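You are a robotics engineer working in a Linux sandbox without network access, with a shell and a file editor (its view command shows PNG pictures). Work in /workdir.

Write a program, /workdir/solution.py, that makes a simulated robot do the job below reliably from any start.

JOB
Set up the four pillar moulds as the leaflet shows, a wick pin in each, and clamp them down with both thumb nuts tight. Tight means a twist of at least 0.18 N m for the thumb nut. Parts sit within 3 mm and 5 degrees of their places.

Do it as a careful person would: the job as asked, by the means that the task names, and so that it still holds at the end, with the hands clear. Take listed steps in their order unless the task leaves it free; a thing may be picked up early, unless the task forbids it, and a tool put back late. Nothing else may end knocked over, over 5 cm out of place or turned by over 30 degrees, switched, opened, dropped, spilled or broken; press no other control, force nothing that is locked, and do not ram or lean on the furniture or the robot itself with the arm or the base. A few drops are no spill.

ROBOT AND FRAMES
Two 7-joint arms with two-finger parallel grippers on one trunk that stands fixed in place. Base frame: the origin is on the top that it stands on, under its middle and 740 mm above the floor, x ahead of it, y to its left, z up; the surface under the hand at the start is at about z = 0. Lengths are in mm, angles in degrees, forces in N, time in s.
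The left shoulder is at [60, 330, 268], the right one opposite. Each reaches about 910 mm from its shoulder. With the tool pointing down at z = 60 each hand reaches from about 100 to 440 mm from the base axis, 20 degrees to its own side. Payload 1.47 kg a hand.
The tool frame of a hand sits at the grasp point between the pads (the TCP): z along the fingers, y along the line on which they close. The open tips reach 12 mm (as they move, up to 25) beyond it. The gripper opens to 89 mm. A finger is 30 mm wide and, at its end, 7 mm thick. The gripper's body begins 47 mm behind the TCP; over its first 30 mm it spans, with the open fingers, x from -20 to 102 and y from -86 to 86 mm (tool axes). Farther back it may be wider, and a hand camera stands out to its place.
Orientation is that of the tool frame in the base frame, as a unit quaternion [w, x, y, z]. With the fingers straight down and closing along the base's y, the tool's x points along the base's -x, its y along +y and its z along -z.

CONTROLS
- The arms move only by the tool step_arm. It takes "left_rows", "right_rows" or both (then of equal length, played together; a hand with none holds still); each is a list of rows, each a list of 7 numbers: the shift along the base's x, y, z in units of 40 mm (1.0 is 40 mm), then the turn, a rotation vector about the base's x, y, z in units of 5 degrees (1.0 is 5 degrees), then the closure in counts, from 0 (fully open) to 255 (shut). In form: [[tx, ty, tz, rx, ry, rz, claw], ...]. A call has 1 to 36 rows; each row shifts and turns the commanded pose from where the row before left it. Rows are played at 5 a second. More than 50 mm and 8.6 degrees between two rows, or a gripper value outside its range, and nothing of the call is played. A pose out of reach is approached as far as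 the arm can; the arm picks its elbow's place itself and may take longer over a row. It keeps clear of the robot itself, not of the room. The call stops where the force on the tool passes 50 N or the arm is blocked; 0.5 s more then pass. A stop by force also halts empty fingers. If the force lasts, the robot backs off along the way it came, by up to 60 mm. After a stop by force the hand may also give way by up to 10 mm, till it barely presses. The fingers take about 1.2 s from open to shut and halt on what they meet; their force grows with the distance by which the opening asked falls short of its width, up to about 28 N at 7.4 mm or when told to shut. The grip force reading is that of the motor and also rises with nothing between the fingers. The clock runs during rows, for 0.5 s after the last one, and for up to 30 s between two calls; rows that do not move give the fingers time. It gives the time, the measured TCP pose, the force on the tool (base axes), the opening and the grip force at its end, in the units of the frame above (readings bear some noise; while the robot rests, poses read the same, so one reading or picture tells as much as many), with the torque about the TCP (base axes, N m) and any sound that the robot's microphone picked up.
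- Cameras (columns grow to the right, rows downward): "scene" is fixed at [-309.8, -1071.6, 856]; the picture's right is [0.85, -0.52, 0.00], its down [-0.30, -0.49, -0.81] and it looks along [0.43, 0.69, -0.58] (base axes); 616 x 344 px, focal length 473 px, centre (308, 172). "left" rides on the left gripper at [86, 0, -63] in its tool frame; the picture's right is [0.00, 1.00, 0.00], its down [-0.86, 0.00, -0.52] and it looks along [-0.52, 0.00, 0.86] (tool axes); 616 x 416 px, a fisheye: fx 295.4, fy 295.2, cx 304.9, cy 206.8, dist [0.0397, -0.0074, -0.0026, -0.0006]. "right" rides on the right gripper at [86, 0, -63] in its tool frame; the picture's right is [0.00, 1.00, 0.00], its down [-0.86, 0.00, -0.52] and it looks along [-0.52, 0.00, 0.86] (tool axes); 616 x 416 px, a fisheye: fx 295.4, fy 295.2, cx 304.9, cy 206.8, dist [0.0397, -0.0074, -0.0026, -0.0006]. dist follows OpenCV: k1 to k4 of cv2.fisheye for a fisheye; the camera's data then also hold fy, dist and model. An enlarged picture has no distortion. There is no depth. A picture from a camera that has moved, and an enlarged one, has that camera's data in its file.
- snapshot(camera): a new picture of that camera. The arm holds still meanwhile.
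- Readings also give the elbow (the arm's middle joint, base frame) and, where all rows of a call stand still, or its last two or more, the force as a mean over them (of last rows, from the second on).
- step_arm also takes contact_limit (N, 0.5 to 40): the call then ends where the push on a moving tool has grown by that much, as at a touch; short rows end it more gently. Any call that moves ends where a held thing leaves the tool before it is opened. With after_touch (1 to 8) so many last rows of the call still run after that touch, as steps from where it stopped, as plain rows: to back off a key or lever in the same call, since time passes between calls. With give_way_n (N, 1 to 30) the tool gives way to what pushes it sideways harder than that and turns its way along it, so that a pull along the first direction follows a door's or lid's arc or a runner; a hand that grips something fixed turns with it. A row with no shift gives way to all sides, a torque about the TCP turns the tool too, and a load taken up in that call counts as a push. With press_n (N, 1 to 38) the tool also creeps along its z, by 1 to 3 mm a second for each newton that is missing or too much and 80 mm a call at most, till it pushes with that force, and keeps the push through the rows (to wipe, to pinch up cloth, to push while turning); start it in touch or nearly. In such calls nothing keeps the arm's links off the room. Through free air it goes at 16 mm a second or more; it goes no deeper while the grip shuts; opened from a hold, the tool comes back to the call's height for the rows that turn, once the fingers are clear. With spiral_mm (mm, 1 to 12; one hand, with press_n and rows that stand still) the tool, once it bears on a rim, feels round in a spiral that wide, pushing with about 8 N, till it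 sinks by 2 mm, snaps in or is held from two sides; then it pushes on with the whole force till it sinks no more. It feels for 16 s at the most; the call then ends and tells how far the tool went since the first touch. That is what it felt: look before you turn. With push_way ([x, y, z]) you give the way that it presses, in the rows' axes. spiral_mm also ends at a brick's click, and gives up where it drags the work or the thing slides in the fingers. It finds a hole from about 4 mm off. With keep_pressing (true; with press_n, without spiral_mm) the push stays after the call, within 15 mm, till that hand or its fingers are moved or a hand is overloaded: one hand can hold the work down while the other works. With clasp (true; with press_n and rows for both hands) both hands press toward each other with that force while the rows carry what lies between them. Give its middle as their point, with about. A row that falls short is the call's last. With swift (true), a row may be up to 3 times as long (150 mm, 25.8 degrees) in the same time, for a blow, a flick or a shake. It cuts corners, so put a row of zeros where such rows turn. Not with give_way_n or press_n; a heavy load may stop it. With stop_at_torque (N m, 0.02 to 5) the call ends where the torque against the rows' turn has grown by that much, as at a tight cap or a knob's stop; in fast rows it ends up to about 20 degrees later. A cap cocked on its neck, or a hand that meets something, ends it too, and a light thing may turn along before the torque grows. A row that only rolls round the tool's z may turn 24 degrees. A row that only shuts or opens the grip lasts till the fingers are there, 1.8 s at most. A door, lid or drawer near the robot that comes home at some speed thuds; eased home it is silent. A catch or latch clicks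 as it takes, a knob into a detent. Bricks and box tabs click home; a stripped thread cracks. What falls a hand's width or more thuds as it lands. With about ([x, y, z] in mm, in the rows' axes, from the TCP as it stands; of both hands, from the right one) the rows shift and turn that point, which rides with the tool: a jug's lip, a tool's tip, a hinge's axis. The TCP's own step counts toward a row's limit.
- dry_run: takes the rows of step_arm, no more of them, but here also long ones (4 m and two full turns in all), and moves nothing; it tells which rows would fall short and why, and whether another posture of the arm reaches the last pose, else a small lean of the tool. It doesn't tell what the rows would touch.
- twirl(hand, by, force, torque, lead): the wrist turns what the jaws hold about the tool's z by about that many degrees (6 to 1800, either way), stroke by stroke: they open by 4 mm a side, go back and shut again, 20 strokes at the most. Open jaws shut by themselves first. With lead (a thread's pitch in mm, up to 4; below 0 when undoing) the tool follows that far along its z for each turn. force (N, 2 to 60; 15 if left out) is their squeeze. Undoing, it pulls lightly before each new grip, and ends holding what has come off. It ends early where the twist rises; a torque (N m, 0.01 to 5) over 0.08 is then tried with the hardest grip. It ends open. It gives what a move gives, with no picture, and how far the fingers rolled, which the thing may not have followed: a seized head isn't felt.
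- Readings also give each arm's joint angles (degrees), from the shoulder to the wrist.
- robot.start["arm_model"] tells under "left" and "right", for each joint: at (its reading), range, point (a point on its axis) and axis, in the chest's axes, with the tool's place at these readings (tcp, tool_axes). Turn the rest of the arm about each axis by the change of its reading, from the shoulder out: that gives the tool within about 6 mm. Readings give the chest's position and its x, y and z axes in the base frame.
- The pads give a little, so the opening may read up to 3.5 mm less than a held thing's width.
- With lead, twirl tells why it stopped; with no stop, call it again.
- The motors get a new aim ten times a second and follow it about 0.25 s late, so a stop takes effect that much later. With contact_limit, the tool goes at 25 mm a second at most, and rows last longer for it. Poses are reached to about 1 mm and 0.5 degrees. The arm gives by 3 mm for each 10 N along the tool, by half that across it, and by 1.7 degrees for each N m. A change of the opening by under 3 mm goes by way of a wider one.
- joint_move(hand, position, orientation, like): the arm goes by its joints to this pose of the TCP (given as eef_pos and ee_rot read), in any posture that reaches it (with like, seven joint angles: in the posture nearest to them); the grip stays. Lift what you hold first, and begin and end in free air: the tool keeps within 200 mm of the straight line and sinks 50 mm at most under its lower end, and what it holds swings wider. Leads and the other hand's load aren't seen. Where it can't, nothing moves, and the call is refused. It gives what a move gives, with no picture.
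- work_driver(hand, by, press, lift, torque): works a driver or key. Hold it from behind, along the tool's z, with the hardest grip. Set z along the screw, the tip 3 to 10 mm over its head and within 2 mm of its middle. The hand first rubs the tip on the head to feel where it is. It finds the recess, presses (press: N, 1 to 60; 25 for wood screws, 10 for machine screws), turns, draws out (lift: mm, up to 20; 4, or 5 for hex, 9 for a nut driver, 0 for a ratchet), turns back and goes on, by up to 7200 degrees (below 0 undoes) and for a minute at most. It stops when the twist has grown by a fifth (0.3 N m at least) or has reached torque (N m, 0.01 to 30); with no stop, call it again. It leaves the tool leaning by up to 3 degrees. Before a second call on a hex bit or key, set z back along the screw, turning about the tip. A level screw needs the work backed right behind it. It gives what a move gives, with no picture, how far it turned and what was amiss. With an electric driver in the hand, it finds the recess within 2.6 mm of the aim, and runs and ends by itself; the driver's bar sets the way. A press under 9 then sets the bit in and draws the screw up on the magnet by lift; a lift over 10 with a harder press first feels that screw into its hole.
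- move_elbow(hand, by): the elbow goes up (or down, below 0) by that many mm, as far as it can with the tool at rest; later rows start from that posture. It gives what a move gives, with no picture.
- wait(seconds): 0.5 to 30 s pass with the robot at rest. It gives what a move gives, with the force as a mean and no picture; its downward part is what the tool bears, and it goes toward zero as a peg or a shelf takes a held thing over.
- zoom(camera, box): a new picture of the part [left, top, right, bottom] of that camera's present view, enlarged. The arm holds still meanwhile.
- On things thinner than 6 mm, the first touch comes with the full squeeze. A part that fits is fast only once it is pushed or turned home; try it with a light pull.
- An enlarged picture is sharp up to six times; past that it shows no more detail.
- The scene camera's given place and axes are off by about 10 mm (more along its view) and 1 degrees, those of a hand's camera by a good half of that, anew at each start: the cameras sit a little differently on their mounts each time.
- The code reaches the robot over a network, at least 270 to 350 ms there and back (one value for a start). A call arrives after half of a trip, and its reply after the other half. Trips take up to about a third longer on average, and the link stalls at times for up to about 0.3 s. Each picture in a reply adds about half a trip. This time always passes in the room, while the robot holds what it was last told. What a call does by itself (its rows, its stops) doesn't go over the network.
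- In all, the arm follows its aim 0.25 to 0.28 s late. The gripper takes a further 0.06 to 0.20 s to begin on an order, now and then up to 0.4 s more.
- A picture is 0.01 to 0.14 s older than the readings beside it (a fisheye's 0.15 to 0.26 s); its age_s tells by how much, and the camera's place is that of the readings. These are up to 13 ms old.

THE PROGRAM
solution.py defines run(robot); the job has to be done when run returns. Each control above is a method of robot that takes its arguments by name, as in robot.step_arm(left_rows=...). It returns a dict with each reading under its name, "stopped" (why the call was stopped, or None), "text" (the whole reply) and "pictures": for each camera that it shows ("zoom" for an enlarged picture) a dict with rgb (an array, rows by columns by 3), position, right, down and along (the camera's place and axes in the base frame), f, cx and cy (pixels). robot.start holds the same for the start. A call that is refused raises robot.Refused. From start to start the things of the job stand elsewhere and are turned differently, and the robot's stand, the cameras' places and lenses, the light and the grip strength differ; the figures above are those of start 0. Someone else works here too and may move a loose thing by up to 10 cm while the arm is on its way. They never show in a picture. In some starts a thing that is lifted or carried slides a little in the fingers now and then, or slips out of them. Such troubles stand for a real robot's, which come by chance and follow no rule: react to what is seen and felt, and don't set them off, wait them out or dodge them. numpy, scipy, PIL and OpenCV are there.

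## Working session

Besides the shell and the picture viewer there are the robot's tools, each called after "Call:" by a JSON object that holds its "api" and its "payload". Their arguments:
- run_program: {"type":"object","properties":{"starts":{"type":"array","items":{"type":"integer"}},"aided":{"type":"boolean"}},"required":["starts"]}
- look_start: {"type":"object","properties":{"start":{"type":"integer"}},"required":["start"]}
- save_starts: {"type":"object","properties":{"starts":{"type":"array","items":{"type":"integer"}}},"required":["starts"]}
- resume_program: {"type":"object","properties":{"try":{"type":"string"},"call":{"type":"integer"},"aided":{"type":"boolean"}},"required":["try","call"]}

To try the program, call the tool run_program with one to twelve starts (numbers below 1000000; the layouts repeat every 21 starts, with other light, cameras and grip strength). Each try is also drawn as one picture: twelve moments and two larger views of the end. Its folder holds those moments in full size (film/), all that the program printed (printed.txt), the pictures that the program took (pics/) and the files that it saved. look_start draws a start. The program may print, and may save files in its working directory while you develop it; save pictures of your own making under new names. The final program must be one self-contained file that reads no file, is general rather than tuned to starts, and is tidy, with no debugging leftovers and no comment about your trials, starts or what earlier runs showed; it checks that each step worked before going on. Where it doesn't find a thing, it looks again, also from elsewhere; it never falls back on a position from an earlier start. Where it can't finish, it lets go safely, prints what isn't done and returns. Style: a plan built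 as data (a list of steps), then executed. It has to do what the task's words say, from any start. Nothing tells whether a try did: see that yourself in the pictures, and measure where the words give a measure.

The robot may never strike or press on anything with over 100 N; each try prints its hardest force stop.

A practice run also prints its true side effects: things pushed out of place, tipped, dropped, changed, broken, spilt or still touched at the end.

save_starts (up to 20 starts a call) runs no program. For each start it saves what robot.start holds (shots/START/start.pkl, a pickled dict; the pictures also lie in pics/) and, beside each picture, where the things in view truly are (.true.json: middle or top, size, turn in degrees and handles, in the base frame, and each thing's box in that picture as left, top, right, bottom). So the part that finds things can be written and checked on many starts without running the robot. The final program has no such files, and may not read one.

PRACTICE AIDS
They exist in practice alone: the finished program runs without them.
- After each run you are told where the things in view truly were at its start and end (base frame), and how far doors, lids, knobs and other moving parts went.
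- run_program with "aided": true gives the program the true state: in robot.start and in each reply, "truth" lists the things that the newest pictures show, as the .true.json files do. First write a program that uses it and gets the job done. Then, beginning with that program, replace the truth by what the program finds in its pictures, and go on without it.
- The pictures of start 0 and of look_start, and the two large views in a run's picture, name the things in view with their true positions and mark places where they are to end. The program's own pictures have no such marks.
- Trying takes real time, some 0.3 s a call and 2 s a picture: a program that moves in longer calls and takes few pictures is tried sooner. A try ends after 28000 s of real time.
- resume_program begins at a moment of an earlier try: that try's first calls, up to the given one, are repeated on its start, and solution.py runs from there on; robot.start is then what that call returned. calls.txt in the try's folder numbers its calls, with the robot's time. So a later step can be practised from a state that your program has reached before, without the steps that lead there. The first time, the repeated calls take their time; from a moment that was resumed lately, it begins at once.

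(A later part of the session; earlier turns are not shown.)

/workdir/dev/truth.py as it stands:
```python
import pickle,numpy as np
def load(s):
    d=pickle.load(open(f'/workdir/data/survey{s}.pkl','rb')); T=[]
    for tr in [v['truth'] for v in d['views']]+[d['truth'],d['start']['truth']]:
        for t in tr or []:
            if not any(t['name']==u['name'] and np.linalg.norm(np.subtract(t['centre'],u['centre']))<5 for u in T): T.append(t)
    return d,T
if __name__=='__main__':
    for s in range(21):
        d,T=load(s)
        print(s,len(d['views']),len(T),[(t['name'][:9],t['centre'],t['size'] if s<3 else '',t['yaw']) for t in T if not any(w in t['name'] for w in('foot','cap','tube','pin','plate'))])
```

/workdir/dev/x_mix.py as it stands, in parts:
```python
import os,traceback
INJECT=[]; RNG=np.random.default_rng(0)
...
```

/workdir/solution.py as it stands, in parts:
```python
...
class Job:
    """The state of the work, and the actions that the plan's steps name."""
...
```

Call:
{"api": "run_program", "payload": {"starts": [65,88,90,85,80,77,66,72,74,79,70,73]}}

```text
start 65: the program ran to its end; ended at 712 s after 326 calls; force stops 0; side effects: none; picture: runs/024_start65/film.png
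truly, at the start (base frame, mm): mould base plate middle [252.0, 67.0, 70.0], turned -90.0 degrees; red mould foot middle [98.0, 460.0, 10.0], turned -56.0 degrees; wick pin middle [262.0, -205.0, 50.0], turned -74.0 degrees; widest mould tube middle [471.0, 347.0, 45.0], turned -61.0 degrees; red centring cap middle [132.0, 114.0, 7.0], turned 63.0 degrees; yellow mould foot middle [179.0, 356.0, 10.0], turned 6.0 degrees; wick pin middle [341.0, -198.0, 50.0], turned -112.0 degrees; wide mould tube middle [298.0, 311.0, 45.0], turned -158.0 degrees; yellow centring cap middle [131.0, -64.0, 7.0], turned 112.0 degrees; green mould foot middle [22.0, 225.0, 10.0], turned -32.0 degrees; wick pin middle [389.0, -131.0, 50.0], turned -102.0 degrees; slim mould tube middle [369.0, 401.0, 45.0], turned -58.0 degrees; green centring cap middle [218.0, -279.0, 7.0], turned -107.0 degrees; blue mould foot middle [438.0, 273.0, 10.0], turned 96.0 degrees; wick pin middle [341.0, -259.0, 50.0], turned -58.0 degrees; slimmest mould tube middle [161.0, 261.0, 45.0], turned 104.0 degrees
truly, at the end (base frame, mm): mould base plate middle [252.0, 67.0, 70.0], turned -90.0 degrees; red mould foot middle [251.0, 166.0, 20.0], turned 144.0 degrees; wick pin middle [262.0, -205.0, 50.0], turned -74.0 degrees; widest mould tube middle [471.0, 347.0, 45.0], turned -61.0 degrees; red centring cap middle [132.0, 114.0, 7.0], turned 63.0 degrees; yellow mould foot middle [252.0, 92.0, 20.0], turned -94.0 degrees; wick pin middle [341.0, -198.0, 50.0], turned -112.0 degrees; wide mould tube middle [298.0, 311.0, 45.0], turned -158.0 degrees; yellow centring cap middle [131.0, -64.0, 7.0], turned 112.0 degrees; green mould foot middle [-44.0, 162.0, 10.0], turned -31.0 degrees; wick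 pin middle [389.0, -131.0, 50.0], turned -102.0 degrees; slim mould tube middle [369.0, 401.0, 45.0], turned -58.0 degrees; green centring cap middle [218.0, -279.0, 7.0], turned -107.0 degrees; blue mould foot middle [438.0, 273.0, 10.0], turned 96.0 degrees; wick pin middle [341.0, -259.0, 50.0], turned -58.0 degrees; slimmest mould tube middle [161.0, 261.0, 45.0], turned 104.0 degrees
set in the foot of the green mould: the green foot is not where it was
Stopped: the green foot is nowhere to be seen.
Not done: set in the foot of the green mould; set in the foot of the blue mould; set in the pin of the red mould; set in the pin of the yellow mould; set in the pin of the green mould; set in the pin of the blue mould; set in the tube of the red mould; set in the tube of the yellow mould; set in the tube of the green mould; set in the tube of the blue mould; set in the cap of the red mould; set in the cap of the yellow mould; set in the cap of the green mould; set in the cap of the blue mould; set in the bar; screw on the nut at the red end; run down the nut at the red end; screw on the nut at the blue end; run down the nut at the blue end; tighten the nut at the blue end; tighten the nut at the red end.

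start 88: the program ran to its end; ended at 2645 s after 1304 calls; force stops 0; side effects: none; picture: runs/024_start88/film.png
truly, at the start (base frame, mm): mould base plate middle [319.0, 65.0, 70.0], turned -90.0 degrees; red mould foot middle [333.0, 334.0, 10.0], turned -95.0 degrees; wick pin middle [367.0, -161.0, 50.0], turned -96.0 degrees; widest mould tube middle [163.0, 448.0, 45.0], turned -32.0 degrees; red centring cap middle [404.0, -343.0, 7.0], turned 35.0 degrees; yellow mould foot middle [229.0, 308.0, 10.0], turned 151.0 degrees; wick pin middle [284.0, -216.0, 50.0], turned -55.0 degrees; wide mould tube middle [321.0, 431.0, 45.0], turned 136.0 degrees; yellow centring cap middle [320.0, -352.0, 7.0], turned 178.0 degrees; wick pin middle [463.0, -115.0, 50.0], turned -83.0 degrees; slim mould tube middle [207.0, 28.0, 45.0], turned 73.0 degrees; green centring cap middle [427.0, -229.0, 7.0], turned 40.0 degrees; blue mould foot middle [408.0, 357.0, 10.0], turned -24.0 degrees; wick pin middle [334.0, -284.0, 50.0], turned -62.0 degrees; slimmest mould tube middle [264.0, -263.0, 45.0], turned 173.0 degrees; blue centring cap middle [142.0, -220.0, 7.0], turned -32.0 degrees
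truly, at the end (base frame, mm): mould base plate middle [319.0, 65.0, 70.0], turned -90.0 degrees; red mould foot middle [319.0, 165.0, 20.0], turned -103.0 degrees; widest mould tube middle [318.0, 165.0, 65.0], turned -121.0 degrees; red centring cap middle [318.0, 165.0, 109.0], turned 105.0 degrees; yellow mould foot middle [319.0, 91.0, 20.0], turned 100.0 degrees; wide mould tube middle [318.0, 91.0, 65.0], turned 66.0 degrees; yellow centring cap middle [318.0, 90.0, 109.0], turned -130.0 degrees; green mould foot middle [320.0, 23.0, 20.0], turned 151.0 degrees; slim mould tube middle [319.0, 23.0, 65.0], turned 93.0 degrees; green centring cap middle [320.0, 22.0, 109.0], turned 70.0 degrees; blue mould foot middle [319.0, -39.0, 20.0], turned -86.0 degrees; wick pin middle [318.0, 91.0, 65.0], turned -43.0 degrees; slimmest mould tube middle [320.0, -39.0, 65.0], turned -157.0 degrees; blue centring cap middle [320.0, -39.0, 109.0], turned 8.0 degrees; clamp bar middle [320.0, 66.0, 123.0], turned 90.0 degrees; thumb nut middle [536.0, 363.0, 9.0], turned -140.0 degrees
set in the cap of the yellow mould: the yellow cap is not where it was
set in the bar: the bar is not where it was
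set in the bar: the bar is not where it was
set in the bar: the bar is not where it was
set in the bar: the bar is not where it was
set in the bar: the bar is not where it was
set in the bar: the bar is not where it was
Stopped: could not set in the bar.
Not done: set in the bar; screw on the nut at the red end; run down the nut at the red end; screw on the nut at the blue end; run down the nut at the blue end; tighten the nut at the blue end; tighten the nut at the red end.

start 90: the program ran to its end; ended at 1764 s after 768 calls; force stops 0; side effects: none; picture: runs/024_start90/film.png
truly, at the start (base frame, mm): mould base plate middle [389.0, 192.0, 70.0], turned -95.0 degrees; red mould foot middle [247.0, 152.0, 10.0], turned 6.0 degrees; wick pin middle [388.0, -112.0, 50.0], turned -64.0 degrees; widest mould tube middle [537.0, 394.0, 45.0], turned -65.0 degrees; red centring cap middle [420.0, -259.0, 7.0], turned -60.0 degrees; yellow mould foot middle [326.0, 544.0, 10.0], turned -114.0 degrees; wick pin middle [335.0, -41.0, 50.0], turned -126.0 degrees; wide mould tube middle [661.0, 446.0, 45.0], turned -28.0 degrees; yellow centring cap middle [119.0, 4.0, 7.0], turned -163.0 degrees; green mould foot middle [499.0, 500.0, 10.0], turned 172.0 degrees; wick pin middle [455.0, -136.0, 50.0], turned -122.0 degrees; slim mould tube middle [415.0, 421.0, 45.0], turned 58.0 degrees; green centring cap middle [247.0, -242.0, 7.0], turned 144.0 degrees; blue mould foot middle [248.0, 330.0, 10.0], turned 85.0 degrees; wick pin middle [495.0, -189.0, 50.0], turned -98.0 degrees; slimmest mould tube middle [325.0, 457.0, 45.0], turned -112.0 degrees
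truly, at the end (base frame, mm): mould base plate middle [388.0, 192.0, 70.0], turned -95.0 degrees; red mould foot middle [398.0, 292.0, 20.0], turned 1.0 degrees; widest mould tube middle [397.0, 291.0, 65.0], turned -70.0 degrees; red centring cap middle [397.0, 291.0, 109.0], turned -6.0 degrees; yellow mould foot middle [390.0, 219.0, 20.0], turned -90.0 degrees; wide mould tube middle [390.0, 219.0, 65.0], turned -69.0 degrees; yellow centring cap middle [390.0, 218.0, 109.0], turned 146.0 degrees; green mould foot middle [385.0, 151.0, 20.0], turned 115.0 degrees; slim mould tube middle [385.0, 151.0, 65.0], turned 23.0 degrees; green centring cap middle [385.0, 151.0, 109.0], turned 178.0 degrees; blue mould foot middle [380.0, 89.0, 20.0], turned 98.0 degrees; slimmest mould tube middle [380.0, 88.0, 65.0], turned 174.0 degrees; blue centring cap middle [380.0, 88.0, 109.0], turned 51.0 degrees; clamp bar middle [388.0, 191.0, 123.0], turned -95.0 degrees; thumb nut middle [375.0, 43.0, 138.0], turned -43.0 degrees; thumb nut middle [401.0, 341.0, 139.0], turned -152.0 degrees
set in the tube of the blue mould: the left arm did not get through (stopped in row 23 (left hand): the held thing left the tool; the commanded pose is now the measured one)
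screw on the nut at the blue end: the nut is out of the fingers' reach
screw on the nut at the blue end: the nut is out of the fingers' reach
screw on the nut at the blue end: the nut is out of the fingers' reach
The moulds are set up and clamped.

start 85: the program ran to its end; ended at 1473 s after 672 calls; force stops 0; side effects: mould tube green on the floor; picture: runs/024_start85/film.png
truly, at the start (base frame, mm): mould base plate middle [394.0, 106.0, 70.0], turned -96.0 degrees; red mould foot middle [454.0, 351.0, 10.0], turned 176.0 degrees; wick pin middle [389.0, -92.0, 50.0], turned -90.0 degrees; widest mould tube middle [526.0, 352.0, 45.0], turned -85.0 degrees; red centring cap middle [292.0, -189.0, 7.0], turned -53.0 degrees; yellow mould foot middle [213.0, 351.0, 10.0], turned -87.0 degrees; wick pin middle [424.0, -184.0, 50.0], turned -59.0 degrees; wide mould tube middle [426.0, 457.0, 45.0], turned -36.0 degrees; yellow centring cap middle [276.0, 113.0, 7.0], turned -71.0 degrees; green mould foot middle [366.0, 348.0, 10.0], turned -36.0 degrees; wick pin middle [503.0, -122.0, 50.0], turned -119.0 degrees; slim mould tube middle [70.0, 227.0, 45.0], turned 177.0 degrees; green centring cap middle [262.0, 16.0, 7.0], turned -146.0 degrees; blue mould foot middle [351.0, 453.0, 10.0], turned -27.0 degrees; wick pin middle [511.0, -178.0, 50.0], turned -61.0 degrees; slimmest mould tube middle [236.0, 184.0, 45.0], turned 78.0 degrees
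truly, at the end (base frame, mm): mould base plate middle [394.0, 106.0, 70.0], turned -96.0 degrees; red mould foot middle [404.0, 205.0, 20.0], turned -101.0 degrees; wick pin middle [391.0, 64.0, 65.0], turned -83.0 degrees; widest mould tube middle [301.0, 362.0, 45.0], turned -171.0 degrees; red centring cap middle [292.0, -189.0, 7.0], turned -53.0 degrees; yellow mould foot middle [397.0, 131.0, 20.0], turned 177.0 degrees; wick pin middle [404.0, 206.0, 65.0], turned -16.0 degrees; wide mould tube middle [397.0, 131.0, 65.0], turned -83.0 degrees; yellow centring cap middle [276.0, 113.0, 7.0], turned -71.0 degrees; green mould foot middle [390.0, 64.0, 20.0], turned -73.0 degrees; wick pin middle [398.0, 131.0, 65.0], turned -114.0 degrees; green centring cap middle [262.0, 16.0, 7.0], turned -146.0 degrees; blue mould foot middle [384.0, 3.0, 21.0], turned -113.0 degrees; wick pin middle [382.0, 3.0, 66.0], turned -56.0 degrees; slimmest mould tube middle [236.0, 184.0, 45.0], turned 78.0 degrees; blue centring cap middle [448.0, -246.0, 7.0], turned -35.0 degrees
set in the tube of the green mould: the left arm did not get through (stopped in row 11 (left hand): the held thing left the tool; the commanded pose is now the measured one)
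set in the tube of the green mould: the green tube is out of the fingers' reach
set in the tube of the green mould: the green tube is not where it was
set in the tube of the red mould: the green tube is out of the fingers' reach
set in the tube of the red mould: the green tube is out of the fingers' reach
set in the tube of the red mould: the green tube is not where it was
set in the tube of the red mould: the green tube is not where it was
set in the tube of the red mould: the green tube is out of the fingers' reach
set in the tube of the red mould: the green tube is out of the fingers' reach
Stopped: could not set in the tube of the red mould.
Not done: set in the tube of the red mould; set in the tube of the green mould; set in the tube of the blue mould; set in the cap of the red mould; set in the cap of the yellow mould; set in the cap of the green mould; set in the cap of the blue mould; set in the bar; screw on the nut at the red end; run down the nut at the red end; screw on the nut at the blue end; run down the nut at the blue end; tighten the nut at the blue end; tighten the nut at the red end.

start 80: the program ran to its end; ended at 1725 s after 771 calls; force stops 0; side effects: none; picture: runs/024_start80/film.png
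truly, at the start (base frame, mm): mould base plate middle [374.0, 147.0, 70.0], turned -92.0 degrees; red mould foot middle [365.0, 496.0, 10.0], turned -116.0 degrees; wick pin middle [404.0, -153.0, 50.0], turned -62.0 degrees; widest mould tube middle [478.0, 391.0, 45.0], turned 115.0 degrees; red centring cap middle [310.0, -143.0, 7.0], turned -21.0 degrees; yellow mould foot middle [177.0, 157.0, 10.0], turned -142.0 degrees; wick pin middle [431.0, -227.0, 50.0], turned -78.0 degrees; wide mould tube middle [519.0, 467.0, 45.0], turned 68.0 degrees; yellow centring cap middle [170.0, -66.0, 7.0], turned 147.0 degrees; green mould foot middle [598.0, 399.0, 10.0], turned -34.0 degrees; wick pin middle [444.0, -99.0, 50.0], turned -60.0 degrees; slim mould tube middle [375.0, 374.0, 45.0], turned 84.0 degrees; green centring cap middle [288.0, -323.0, 7.0], turned -140.0 degrees; blue mould foot middle [199.0, 290.0, 10.0], turned 77.0 degrees; wick pin middle [552.0, -197.0, 50.0], turned -64.0 degrees; slimmest mould tube middle [387.0, -91.0, 45.0], turned 97.0 degrees
truly, at the end (base frame, mm): mould base plate middle [373.0, 148.0, 70.0], turned -92.0 degrees; red mould foot middle [376.0, 248.0, 20.0], turned -139.0 degrees; widest mould tube middle [377.0, 248.0, 65.0], turned 93.0 degrees; red centring cap middle [378.0, 247.0, 109.0], turned -2.0 degrees; yellow mould foot middle [373.0, 173.0, 20.0], turned -148.0 degrees; wide mould tube middle [373.0, 173.0, 65.0], turned 18.0 degrees; yellow centring cap middle [374.0, 172.0, 109.0], turned 135.0 degrees; green mould foot middle [372.0, 106.0, 20.0], turned -87.0 degrees; slim mould tube middle [372.0, 105.0, 65.0], turned 52.0 degrees; green centring cap middle [371.0, 105.0, 109.0], turned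 -84.0 degrees; blue mould foot middle [369.0, 44.0, 20.0], turned 154.0 degrees; slimmest mould tube middle [368.0, 44.0, 65.0], turned 92.0 degrees; blue centring cap middle [369.0, 44.0, 109.0], turned 73.0 degrees; clamp bar middle [373.0, 148.0, 123.0], turned -92.0 degrees; thumb nut middle [377.0, 298.0, 139.0], turned -69.0 degrees; thumb nut middle [368.0, -2.0, 138.0], turned -58.0 degrees
set in the tube of the yellow mould: the left arm did not get through (stopped in row 12 (left hand): the held thing left the tool; the commanded pose is now the measured one)
set in the tube of the blue mould: the left arm did not get through (stopped in row 7 (left hand): the held thing left the tool; the commanded pose is now the measured one)
The moulds are set up and clamped.

start 77: the program ran to its end; ended at 630 s after 319 calls; force stops 0; side effects: none; picture: runs/024_start77/film.png
truly, at the start (base frame, mm): mould base plate middle [328.0, 174.0, 70.0], turned -88.0 degrees; red mould foot middle [517.0, 527.0, 10.0], turned -176.0 degrees; wick pin middle [277.0, -105.0, 50.0], turned -68.0 degrees; widest mould tube middle [283.0, 457.0, 45.0], turned -125.0 degrees; red centring cap middle [388.0, -301.0, 7.0], turned 126.0 degrees; yellow mould foot middle [84.0, 191.0, 10.0], turned 7.0 degrees; wick pin middle [407.0, -113.0, 50.0], turned -62.0 degrees; wide mould tube middle [208.0, 289.0, 45.0], turned -166.0 degrees; yellow centring cap middle [199.0, 171.0, 7.0], turned -173.0 degrees; green mould foot middle [304.0, 568.0, 10.0], turned 96.0 degrees; wick pin middle [442.0, -30.0, 50.0], turned -58.0 degrees; slim mould tube middle [140.0, 456.0, 45.0], turned 124.0 degrees; green centring cap middle [503.0, -236.0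, 7.0], turned 76.0 degrees; blue mould foot middle [186.0, 519.0, 10.0], turned 9.0 degrees; wick pin middle [414.0, -181.0, 50.0], turned -98.0 degrees; slimmest mould tube middle [123.0, 96.0, 45.0], turned -4.0 degrees
truly, at the end (base frame, mm): mould base plate middle [328.0, 174.0, 70.0], turned -88.0 degrees; red mould foot middle [323.0, 275.0, 20.0], turned 146.0 degrees; wick pin middle [277.0, -105.0, 50.0], turned -68.0 degrees; widest mould tube middle [283.0, 457.0, 45.0], turned -125.0 degrees; red centring cap middle [388.0, -301.0, 7.0], turned 126.0 degrees; yellow mould foot middle [326.0, 200.0, 20.0], turned 9.0 degrees; wick pin middle [407.0, -113.0, 50.0], turned -62.0 degrees; wide mould tube middle [208.0, 289.0, 45.0], turned -166.0 degrees; yellow centring cap middle [199.0, 171.0, 7.0], turned -173.0 degrees; green mould foot middle [269.0, 511.0, 10.0], turned 96.0 degrees; wick pin middle [442.0, -30.0, 50.0], turned -58.0 degrees; slim mould tube middle [140.0, 456.0, 45.0], turned 124.0 degrees; green centring cap middle [503.0, -236.0, 7.0], turned 76.0 degrees; blue mould foot middle [186.0, 519.0, 10.0], turned 9.0 degrees; wick pin middle [414.0, -181.0, 50.0], turned -98.0 degrees; slimmest mould tube middle [123.0, 96.0, 45.0], turned -4.0 degrees
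set in the foot of the green mould: the green foot is not where it was
set in the foot of the green mould: the green foot is not where it was
set in the foot of the green mould: the green foot is not where it was
set in the foot of the green mould: the green foot is not where it was
set in the foot of the green mould: the green foot is not where it was
set in the foot of the green mould: the green foot is not where it was
Stopped: could not set in the foot of the green mould.
Not done: set in the foot of the green mould; set in the foot of the blue mould; set in the pin of the red mould; set in the pin of the yellow mould; set in the pin of the green mould; set in the pin of the blue mould; set in the tube of the red mould; set in the tube of the yellow mould; set in the tube of the green mould; set in the tube of the blue mould; set in the cap of the red mould; set in the cap of the yellow mould; set in the cap of the green mould; set in the cap of the blue mould; set in the bar; screw on the nut at the red end; run down the nut at the red end; screw on the nut at the blue end; run down the nut at the blue end; tighten the nut at the blue end; tighten the nut at the red end.

start 66: the program ran to its end; ended at 1163 s after 491 calls; force stops 0; side effects: none; picture: runs/024_start66/film.png
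truly, at the start (base frame, mm): mould base plate middle [376.0, 73.0, 70.0], turned -89.0 degrees; red mould foot middle [207.0, 17.0, 10.0], turned -176.0 degrees; wick pin middle [421.0, -171.0, 50.0], turned -61.0 degrees; widest mould tube middle [151.0, 415.0, 45.0], turned -29.0 degrees; red centring cap middle [327.0, -222.0, 7.0], turned -97.0 degrees; yellow mould foot middle [230.0, 130.0, 10.0], turned -98.0 degrees; wick pin middle [393.0, -277.0, 50.0], turned -73.0 degrees; wide mould tube middle [279.0, 433.0, 45.0], turned 142.0 degrees; yellow centring cap middle [391.0, -380.0, 7.0], turned -137.0 degrees; wick pin middle [500.0, -151.0, 50.0], turned -59.0 degrees; slim mould tube middle [328.0, 327.0, 45.0], turned 17.0 degrees; green centring cap middle [595.0, -342.0, 7.0], turned -109.0 degrees; blue mould foot middle [402.0, 316.0, 10.0], turned 3.0 degrees; wick pin middle [458.0, -308.0, 50.0], turned -72.0 degrees; slimmest mould tube middle [415.0, 384.0, 45.0], turned -7.0 degrees; blue centring cap middle [254.0, -75.0, 7.0], turned -87.0 degrees
truly, at the end (base frame, mm): mould base plate middle [376.0, 73.0, 70.0], turned -89.0 degrees; red mould foot middle [374.0, 173.0, 20.0], turned 165.0 degrees; wick pin middle [421.0, -171.0, 50.0], turned -61.0 degrees; widest mould tube middle [151.0, 415.0, 45.0], turned -29.0 degrees; red centring cap middle [327.0, -222.0, 7.0], turned -97.0 degrees; yellow mould foot middle [376.0, 99.0, 20.0], turned -117.0 degrees; wick pin middle [393.0, -277.0, 50.0], turned -73.0 degrees; wide mould tube middle [279.0, 433.0, 45.0], turned 142.0 degrees; yellow centring cap middle [391.0, -380.0, 7.0], turned -137.0 degrees; green mould foot middle [377.0, 32.0, 21.0], turned 132.0 degrees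; wick pin middle [442.0, 114.0, 29.0], turned -100.0 degrees; slim mould tube middle [328.0, 327.0, 45.0], turned 17.0 degrees; green centring cap middle [595.0, -342.0, 7.0], turned -109.0 degrees; blue mould foot middle [378.0, -31.0, 20.0], turned -176.0 degrees; wick pin middle [458.0, -308.0, 50.0], turned -72.0 degrees; slimmest mould tube middle [415.0, 384.0, 45.0], turned -7.0 degrees
set in the pin of the red mould: dropped on purpose
Stopped: the pin is nowhere to be seen.
Not done: set in the pin of the red mould; set in the pin of the yellow mould; set in the pin of the green mould; set in the pin of the blue mould; set in the tube of the red mould; set in the tube of the yellow mould; set in the tube of the green mould; set in the tube of the blue mould; set in the cap of the red mould; set in the cap of the yellow mould; set in the cap of the green mould; set in the cap of the blue mould; set in the bar; screw on the nut at the red end; run down the nut at the red end; screw on the nut at the blue end; run down the nut at the blue end; tighten the nut at the blue end; tighten the nut at the red end.

start 72: the program ran to its end; ended at 2152 s after 901 calls; force stops 0; side effects: none; picture: runs/024_start72/film.png
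truly, at the start (base frame, mm): mould base plate middle [325.0, 89.0, 70.0], turned -95.0 degrees; red mould foot middle [212.0, 136.0, 10.0], turned -93.0 degrees; wick pin middle [364.0, -147.0, 50.0], turned -89.0 degrees; widest mould tube middle [530.0, 342.0, 45.0], turned 157.0 degrees; red centring cap middle [101.0, -133.0, 7.0], turned -39.0 degrees; yellow mould foot middle [331.0, 351.0, 10.0], turned 108.0 degrees; wick pin middle [406.0, -171.0, 50.0], turned -88.0 degrees; wide mould tube middle [389.0, 435.0, 45.0], turned 78.0 degrees; yellow centring cap middle [210.0, 55.0, 7.0], turned 98.0 degrees; green mould foot middle [112.0, 512.0, 10.0], turned -95.0 degrees; wick pin middle [451.0, -112.0, 50.0], turned -73.0 degrees; slim mould tube middle [245.0, 431.0, 45.0], turned -103.0 degrees; green centring cap middle [100.0, -227.0, 7.0], turned -23.0 degrees; blue mould foot middle [148.0, 280.0, 10.0], turned -96.0 degrees; wick pin middle [530.0, -206.0, 50.0], turned -98.0 degrees; slimmest mould tube middle [364.0, 510.0, 45.0], turned -102.0 degrees
truly, at the end (base frame, mm): mould base plate middle [325.0, 89.0, 70.0], turned -95.0 degrees; red mould foot middle [335.0, 189.0, 20.0], turned -99.0 degrees; wick pin middle [322.0, 48.0, 65.0], turned -71.0 degrees; widest mould tube middle [335.0, 189.0, 65.0], turned 132.0 degrees; red centring cap middle [101.0, -133.0, 7.0], turned -39.0 degrees; yellow mould foot middle [329.0, 115.0, 20.0], turned 62.0 degrees; wick pin middle [278.0, 80.0, 19.0], turned -61.0 degrees; wide mould tube middle [409.0, 163.0, 21.0], turned -4.0 degrees; yellow centring cap middle [210.0, 55.0, 7.0], turned 98.0 degrees; green mould foot middle [322.0, 47.0, 20.0], turned 118.0 degrees; wick pin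 middle [334.0, 189.0, 65.0], turned -49.0 degrees; slim mould tube middle [245.0, 431.0, 45.0], turned -103.0 degrees; green centring cap middle [100.0, -227.0, 7.0], turned -23.0 degrees; blue mould foot middle [315.0, -15.0, 21.0], turned 69.0 degrees; wick pin middle [316.0, -15.0, 66.0], turned -73.0 degrees; slimmest mould tube middle [364.0, 510.0, 45.0], turned -102.0 degrees
set in the tube of the yellow mould: dropped on purpose
set in the tube of the yellow mould: the bar is out of the fingers' reach
set in the pin of the yellow mould: the pin is out of the fingers' reach
set in the pin of the yellow mould: the pin is out of the fingers' reach
set in the pin of the yellow mould: the pin is out of the fingers' reach
set in the pin of the yellow mould: the pin is out of the fingers' reach
set in the pin of the yellow mould: the pin is out of the fingers' reach
set in the pin of the yellow mould: the pin is out of the fingers' reach
Stopped: could not set in the pin of the yellow mould.
Not done: set in the pin of the yellow mould; set in the tube of the yellow mould; set in the tube of the green mould; set in the tube of the blue mould; set in the cap of the red mould; set in the cap of the yellow mould; set in the cap of the green mould; set in the cap of the blue mould; set in the bar; screw on the nut at the red end; run down the nut at the red end; screw on the nut at the blue end; run down the nut at the blue end; tighten the nut at the blue end; tighten the nut at the red end.

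start 74: the program ran to its end; ended at 2734 s after 1309 calls; force stops 0; side effects: none; picture: runs/024_start74/film.png
truly, at the start (base frame, mm): mould base plate middle [303.0, -13.0, 70.0], turned -89.0 degrees; red mould foot middle [172.0, 231.0, 10.0], turned 98.0 degrees; wick pin middle [326.0, -264.0, 50.0], turned -68.0 degrees; widest mould tube middle [401.0, 211.0, 45.0], turned -152.0 degrees; red centring cap middle [259.0, -281.0, 7.0], turned -83.0 degrees; yellow mould foot middle [105.0, 110.0, 10.0], turned 18.0 degrees; wick pin middle [410.0, -180.0, 50.0], turned -113.0 degrees; wide mould tube middle [321.0, 309.0, 45.0], turned 76.0 degrees; yellow centring cap middle [243.0, -388.0, 7.0], turned -141.0 degrees; green mould foot middle [262.0, 417.0, 10.0], turned -118.0 degrees; wick pin middle [386.0, -249.0, 50.0], turned -81.0 degrees; slim mould tube middle [154.0, 419.0, 45.0], turned -27.0 degrees; green centring cap middle [522.0, -369.0, 7.0], turned 68.0 degrees; blue mould foot middle [528.0, 275.0, 10.0], turned -167.0 degrees; wick pin middle [483.0, -285.0, 50.0], turned -81.0 degrees; slimmest mould tube middle [286.0, 212.0, 45.0], turned -169.0 degrees
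truly, at the end (base frame, mm): mould base plate middle [303.0, -13.0, 70.0], turned -89.0 degrees; red mould foot middle [302.0, 87.0, 20.0], turned 78.0 degrees; wick pin middle [302.0, 87.0, 65.0], turned -48.0 degrees; widest mould tube middle [302.0, 87.0, 65.0], turned -142.0 degrees; red centring cap middle [301.0, 87.0, 109.0], turned -2.0 degrees; yellow mould foot middle [303.0, 13.0, 20.0], turned 38.0 degrees; wick pin middle [304.0, -55.0, 65.0], turned -120.0 degrees; wide mould tube middle [303.0, 13.0, 65.0], turned 27.0 degrees; yellow centring cap middle [303.0, 15.0, 109.0], turned -63.0 degrees; green mould foot middle [304.0, -55.0, 20.0], turned 163.0 degrees; wick pin middle [303.0, 13.0, 65.0], turned -70.0 degrees; slim mould tube middle [304.0, -56.0, 65.0], turned -139.0 degrees; green centring cap middle [305.0, -56.0, 109.0], turned 50.0 degrees; blue mould foot middle [305.0, -117.0, 20.0], turned 136.0 degrees; slimmest mould tube middle [305.0, -117.0, 65.0], turned 151.0 degrees; blue centring cap middle [305.0, -117.0, 109.0], turned -94.0 degrees
set in the foot of the green mould: dropped on purpose
set in the foot of the blue mould: the left arm did not get through (stopped in row 1 (left hand): the held thing left the tool; the commanded pose is now the measured one)
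set in the bar: dropped on purpose
set in the cap of the green mould: the green cap is not where it was
set in the cap of the green mould: the green cap is not where it was
set in the cap of the blue mould: the blue cap is not where it was
set in the bar: the bar is out of the fingers' reach
set in the bar: the bar is out of the fingers' reach
set in the bar: the bar is out of the fingers' reach
set in the bar: the bar is out of the fingers' reach
set in the bar: the bar is out of the fingers' reach
Stopped: could not set in the bar.
Not done: set in the bar; screw on the nut at the red end; run down the nut at the red end; screw on the nut at the blue end; run down the nut at the blue end; tighten the nut at the blue end; tighten the nut at the red end.

start 79: the program ran to its end; ended at 2007 s after 869 calls; force stops 0; side effects: none; picture: runs/024_start79/film.png
truly, at the start (base frame, mm): mould base plate middle [376.0, 129.0, 70.0], turned -90.0 degrees; red mould foot middle [380.0, 362.0, 10.0], turned 7.0 degrees; wick pin middle [456.0, -137.0, 50.0], turned -82.0 degrees; widest mould tube middle [645.0, 366.0, 45.0], turned -49.0 degrees; red centring cap middle [280.0, -134.0, 7.0], turned -62.0 degrees; yellow mould foot middle [282.0, 515.0, 10.0], turned -12.0 degrees; wick pin middle [441.0, -228.0, 50.0], turned -83.0 degrees; wide mould tube middle [185.0, 363.0, 45.0], turned -59.0 degrees; yellow centring cap middle [659.0, -188.0, 7.0], turned -166.0 degrees; green mould foot middle [139.0, 51.0, 10.0], turned -38.0 degrees; wick pin middle [497.0, -100.0, 50.0], turned -98.0 degrees; slim mould tube middle [295.0, 407.0, 45.0], turned -15.0 degrees; green centring cap middle [277.0, -15.0, 7.0], turned -76.0 degrees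; blue mould foot middle [247.0, 173.0, 10.0], turned -90.0 degrees; wick pin middle [514.0, -210.0, 50.0], turned -67.0 degrees; slimmest mould tube middle [252.0, 288.0, 45.0], turned -34.0 degrees
truly, at the end (base frame, mm): mould base plate middle [373.0, 130.0, 70.0], turned -90.0 degrees; red mould foot middle [374.0, 230.0, 21.0], turned -14.0 degrees; widest mould tube middle [374.0, 230.0, 66.0], turned -79.0 degrees; red centring cap middle [372.0, 230.0, 110.0], turned -10.0 degrees; yellow mould foot middle [373.0, 157.0, 20.0], turned 17.0 degrees; wide mould tube middle [373.0, 157.0, 65.0], turned -129.0 degrees; yellow centring cap middle [373.0, 158.0, 109.0], turned -126.0 degrees; green mould foot middle [373.0, 88.0, 20.0], turned 1.0 degrees; slim mould tube middle [373.0, 88.0, 65.0], turned -139.0 degrees; green centring cap middle [373.0, 88.0, 109.0], turned -125.0 degrees; blue mould foot middle [374.0, 26.0, 20.0], turned -50.0 degrees; slimmest mould tube middle [374.0, 26.0, 65.0], turned -63.0 degrees; blue centring cap middle [375.0, 26.0, 109.0], turned -25.0 degrees; clamp bar middle [372.0, 130.0, 124.0], turned 90.0 degrees; thumb nut middle [373.0, 280.0, 139.0], turned -105.0 degrees; thumb nut middle [374.0, -20.0, 139.0], turned 162.0 degrees
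set in the pin of the red mould: dropped on purpose
set in the tube of the green mould: dropped on purpose
The moulds are set up and clamped.

start 70: the program ran to its end; ended at 1565 s after 717 calls; force stops 0; side effects: none; picture: runs/024_start70/film.png
truly, at the start (base frame, mm): mould base plate middle [368.0, 119.0, 70.0], turned -88.0 degrees; red mould foot middle [202.0, 80.0, 10.0], turned -48.0 degrees; wick pin middle [420.0, -157.0, 50.0], turned -78.0 degrees; widest mould tube middle [507.0, 343.0, 45.0], turned 57.0 degrees; red centring cap middle [357.0, -309.0, 7.0], turned -47.0 degrees; yellow mould foot middle [235.0, 215.0, 10.0], turned 154.0 degrees; wick pin middle [462.0, -220.0, 50.0], turned -78.0 degrees; wide mould tube middle [237.0, 320.0, 45.0], turned -6.0 degrees; yellow centring cap middle [638.0, -212.0, 7.0], turned -45.0 degrees; green mould foot middle [630.0, 360.0, 10.0], turned 2.0 degrees; wick pin middle [470.0, -149.0, 50.0], turned -53.0 degrees; slim mould tube middle [384.0, 366.0, 45.0], turned -119.0 degrees; green centring cap middle [262.0, -192.0, 7.0], turned -101.0 degrees; blue mould foot middle [310.0, 459.0, 10.0], turned -98.0 degrees; wick pin middle [443.0, -260.0, 50.0], turned -88.0 degrees; slimmest mould tube middle [173.0, -35.0, 45.0], turned -114.0 degrees
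truly, at the end (base frame, mm): mould base plate middle [368.0, 119.0, 70.0], turned -88.0 degrees; red mould foot middle [202.0, 80.0, 10.0], turned -48.0 degrees; wick pin middle [420.0, -157.0, 50.0], turned -78.0 degrees; widest mould tube middle [507.0, 343.0, 45.0], turned 57.0 degrees; red centring cap middle [240.0, -92.0, 7.0], turned 5.0 degrees; yellow mould foot middle [235.0, 215.0, 10.0], turned 154.0 degrees; wick pin middle [462.0, -220.0, 50.0], turned -78.0 degrees; wide mould tube middle [229.0, 304.0, 45.0], turned -19.0 degrees; yellow centring cap middle [638.0, -212.0, 7.0], turned -45.0 degrees; green mould foot middle [630.0, 360.0, 10.0], turned 2.0 degrees; wick pin middle [330.0, -329.0, 50.0], turned 175.0 degrees; slim mould tube middle [384.0, 366.0, 45.0], turned -119.0 degrees; green centring cap middle [262.0, -192.0, 7.0], turned -101.0 degrees; blue mould foot middle [310.0, 459.0, 10.0], turned -98.0 degrees; wick pin middle [443.0, -260.0, 50.0], turned -88.0 degrees; slimmest mould tube middle [173.0, -35.0, 45.0], turned -114.0 degrees
Not done: set in the foot of the red mould; set in the foot of the yellow mould; set in the foot of the green mould; set in the foot of the blue mould; set in the pin of the red mould; set in the pin of the yellow mould; set in the pin of the green mould; set in the pin of the blue mould; set in the tube of the red mould; set in the tube of the yellow mould; set in the tube of the green mould; set in the tube of the blue mould; set in the cap of the red mould; set in the cap of the yellow mould; set in the cap of the green mould; set in the cap of the blue mould; set in the bar; screw on the nut at the red end; run down the nut at the red end; screw on the nut at the blue end; run down the nut at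 the blue end; tighten the nut at the blue end; tighten the nut at the red end.

start 73: the program ran to its end; ended at 2010 s after 825 calls; force stops 0; side effects: none; picture: runs/024_start73/film.png
truly, at the start (base frame, mm): mould base plate middle [369.0, 15.0, 70.0], turned -90.0 degrees; red mould foot middle [144.0, 63.0, 10.0], turned 154.0 degrees; wick pin middle [406.0, -221.0, 50.0], turned -72.0 degrees; widest mould tube middle [257.0, 388.0, 45.0], turned 12.0 degrees; yellow mould foot middle [157.0, 158.0, 10.0], turned -17.0 degrees; wick pin middle [344.0, -299.0, 50.0], turned -94.0 degrees; wide mould tube middle [508.0, 272.0, 45.0], turned -168.0 degrees; yellow centring cap middle [176.0, -370.0, 7.0], turned 130.0 degrees; green mould foot middle [494.0, 350.0, 10.0], turned -104.0 degrees; wick pin middle [468.0, -181.0, 50.0], turned -85.0 degrees; slim mould tube middle [423.0, 293.0, 45.0], turned -119.0 degrees; green centring cap middle [208.0, -271.0, 7.0], turned -152.0 degrees; blue mould foot middle [225.0, 258.0, 10.0], turned -157.0 degrees; wick pin middle [516.0, -281.0, 50.0], turned -67.0 degrees; slimmest mould tube middle [280.0, 105.0, 45.0], turned 23.0 degrees; blue centring cap middle [447.0, -272.0, 7.0], turned 85.0 degrees
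truly, at the end (base frame, mm): mould base plate middle [369.0, 15.0, 70.0], turned -90.0 degrees; red mould foot middle [144.0, 63.0, 10.0], turned 154.0 degrees; wick pin middle [406.0, -221.0, 50.0], turned -72.0 degrees; widest mould tube middle [257.0, 388.0, 45.0], turned 12.0 degrees; red centring cap middle [85.0, -170.0, 7.0], turned -45.0 degrees; yellow mould foot middle [157.0, 158.0, 10.0], turned -17.0 degrees; wick pin middle [459.0, -275.0, 17.0], turned -112.0 degrees; wide mould tube middle [363.0, 271.0, 45.0], turned -171.0 degrees; yellow centring cap middle [176.0, -370.0, 7.0], turned 130.0 degrees; green mould foot middle [494.0, 350.0, 10.0], turned -104.0 degrees; wick pin middle [468.0, -181.0, 50.0], turned -85.0 degrees; slim mould tube middle [359.0, -391.0, 45.0], turned 35.0 degrees; green centring cap middle [208.0, -271.0, 7.0], turned -152.0 degrees; blue mould foot middle [219.0, 259.0, 10.0], turned -145.0 degrees; wick pin middle [211.0, -59.0, 50.0], turned -133.0 degrees; slimmest mould tube middle [280.0, 105.0, 45.0], turned 23.0 degrees
Not done: set in the foot of the red mould; set in the foot of the yellow mould; set in the foot of the green mould; set in the foot of the blue mould; set in the pin of the red mould; set in the pin of the yellow mould; set in the pin of the green mould; set in the pin of the blue mould; set in the tube of the red mould; set in the tube of the yellow mould; set in the tube of the green mould; set in the tube of the blue mould; set in the cap of the red mould; set in the cap of the yellow mould; set in the cap of the green mould; set in the cap of the blue mould; set in the bar; screw on the nut at the red end; run down the nut at the red end; screw on the nut at the blue end; run down the nut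 at the blue end; tighten the nut at the blue end; tighten the nut at the red end.
```

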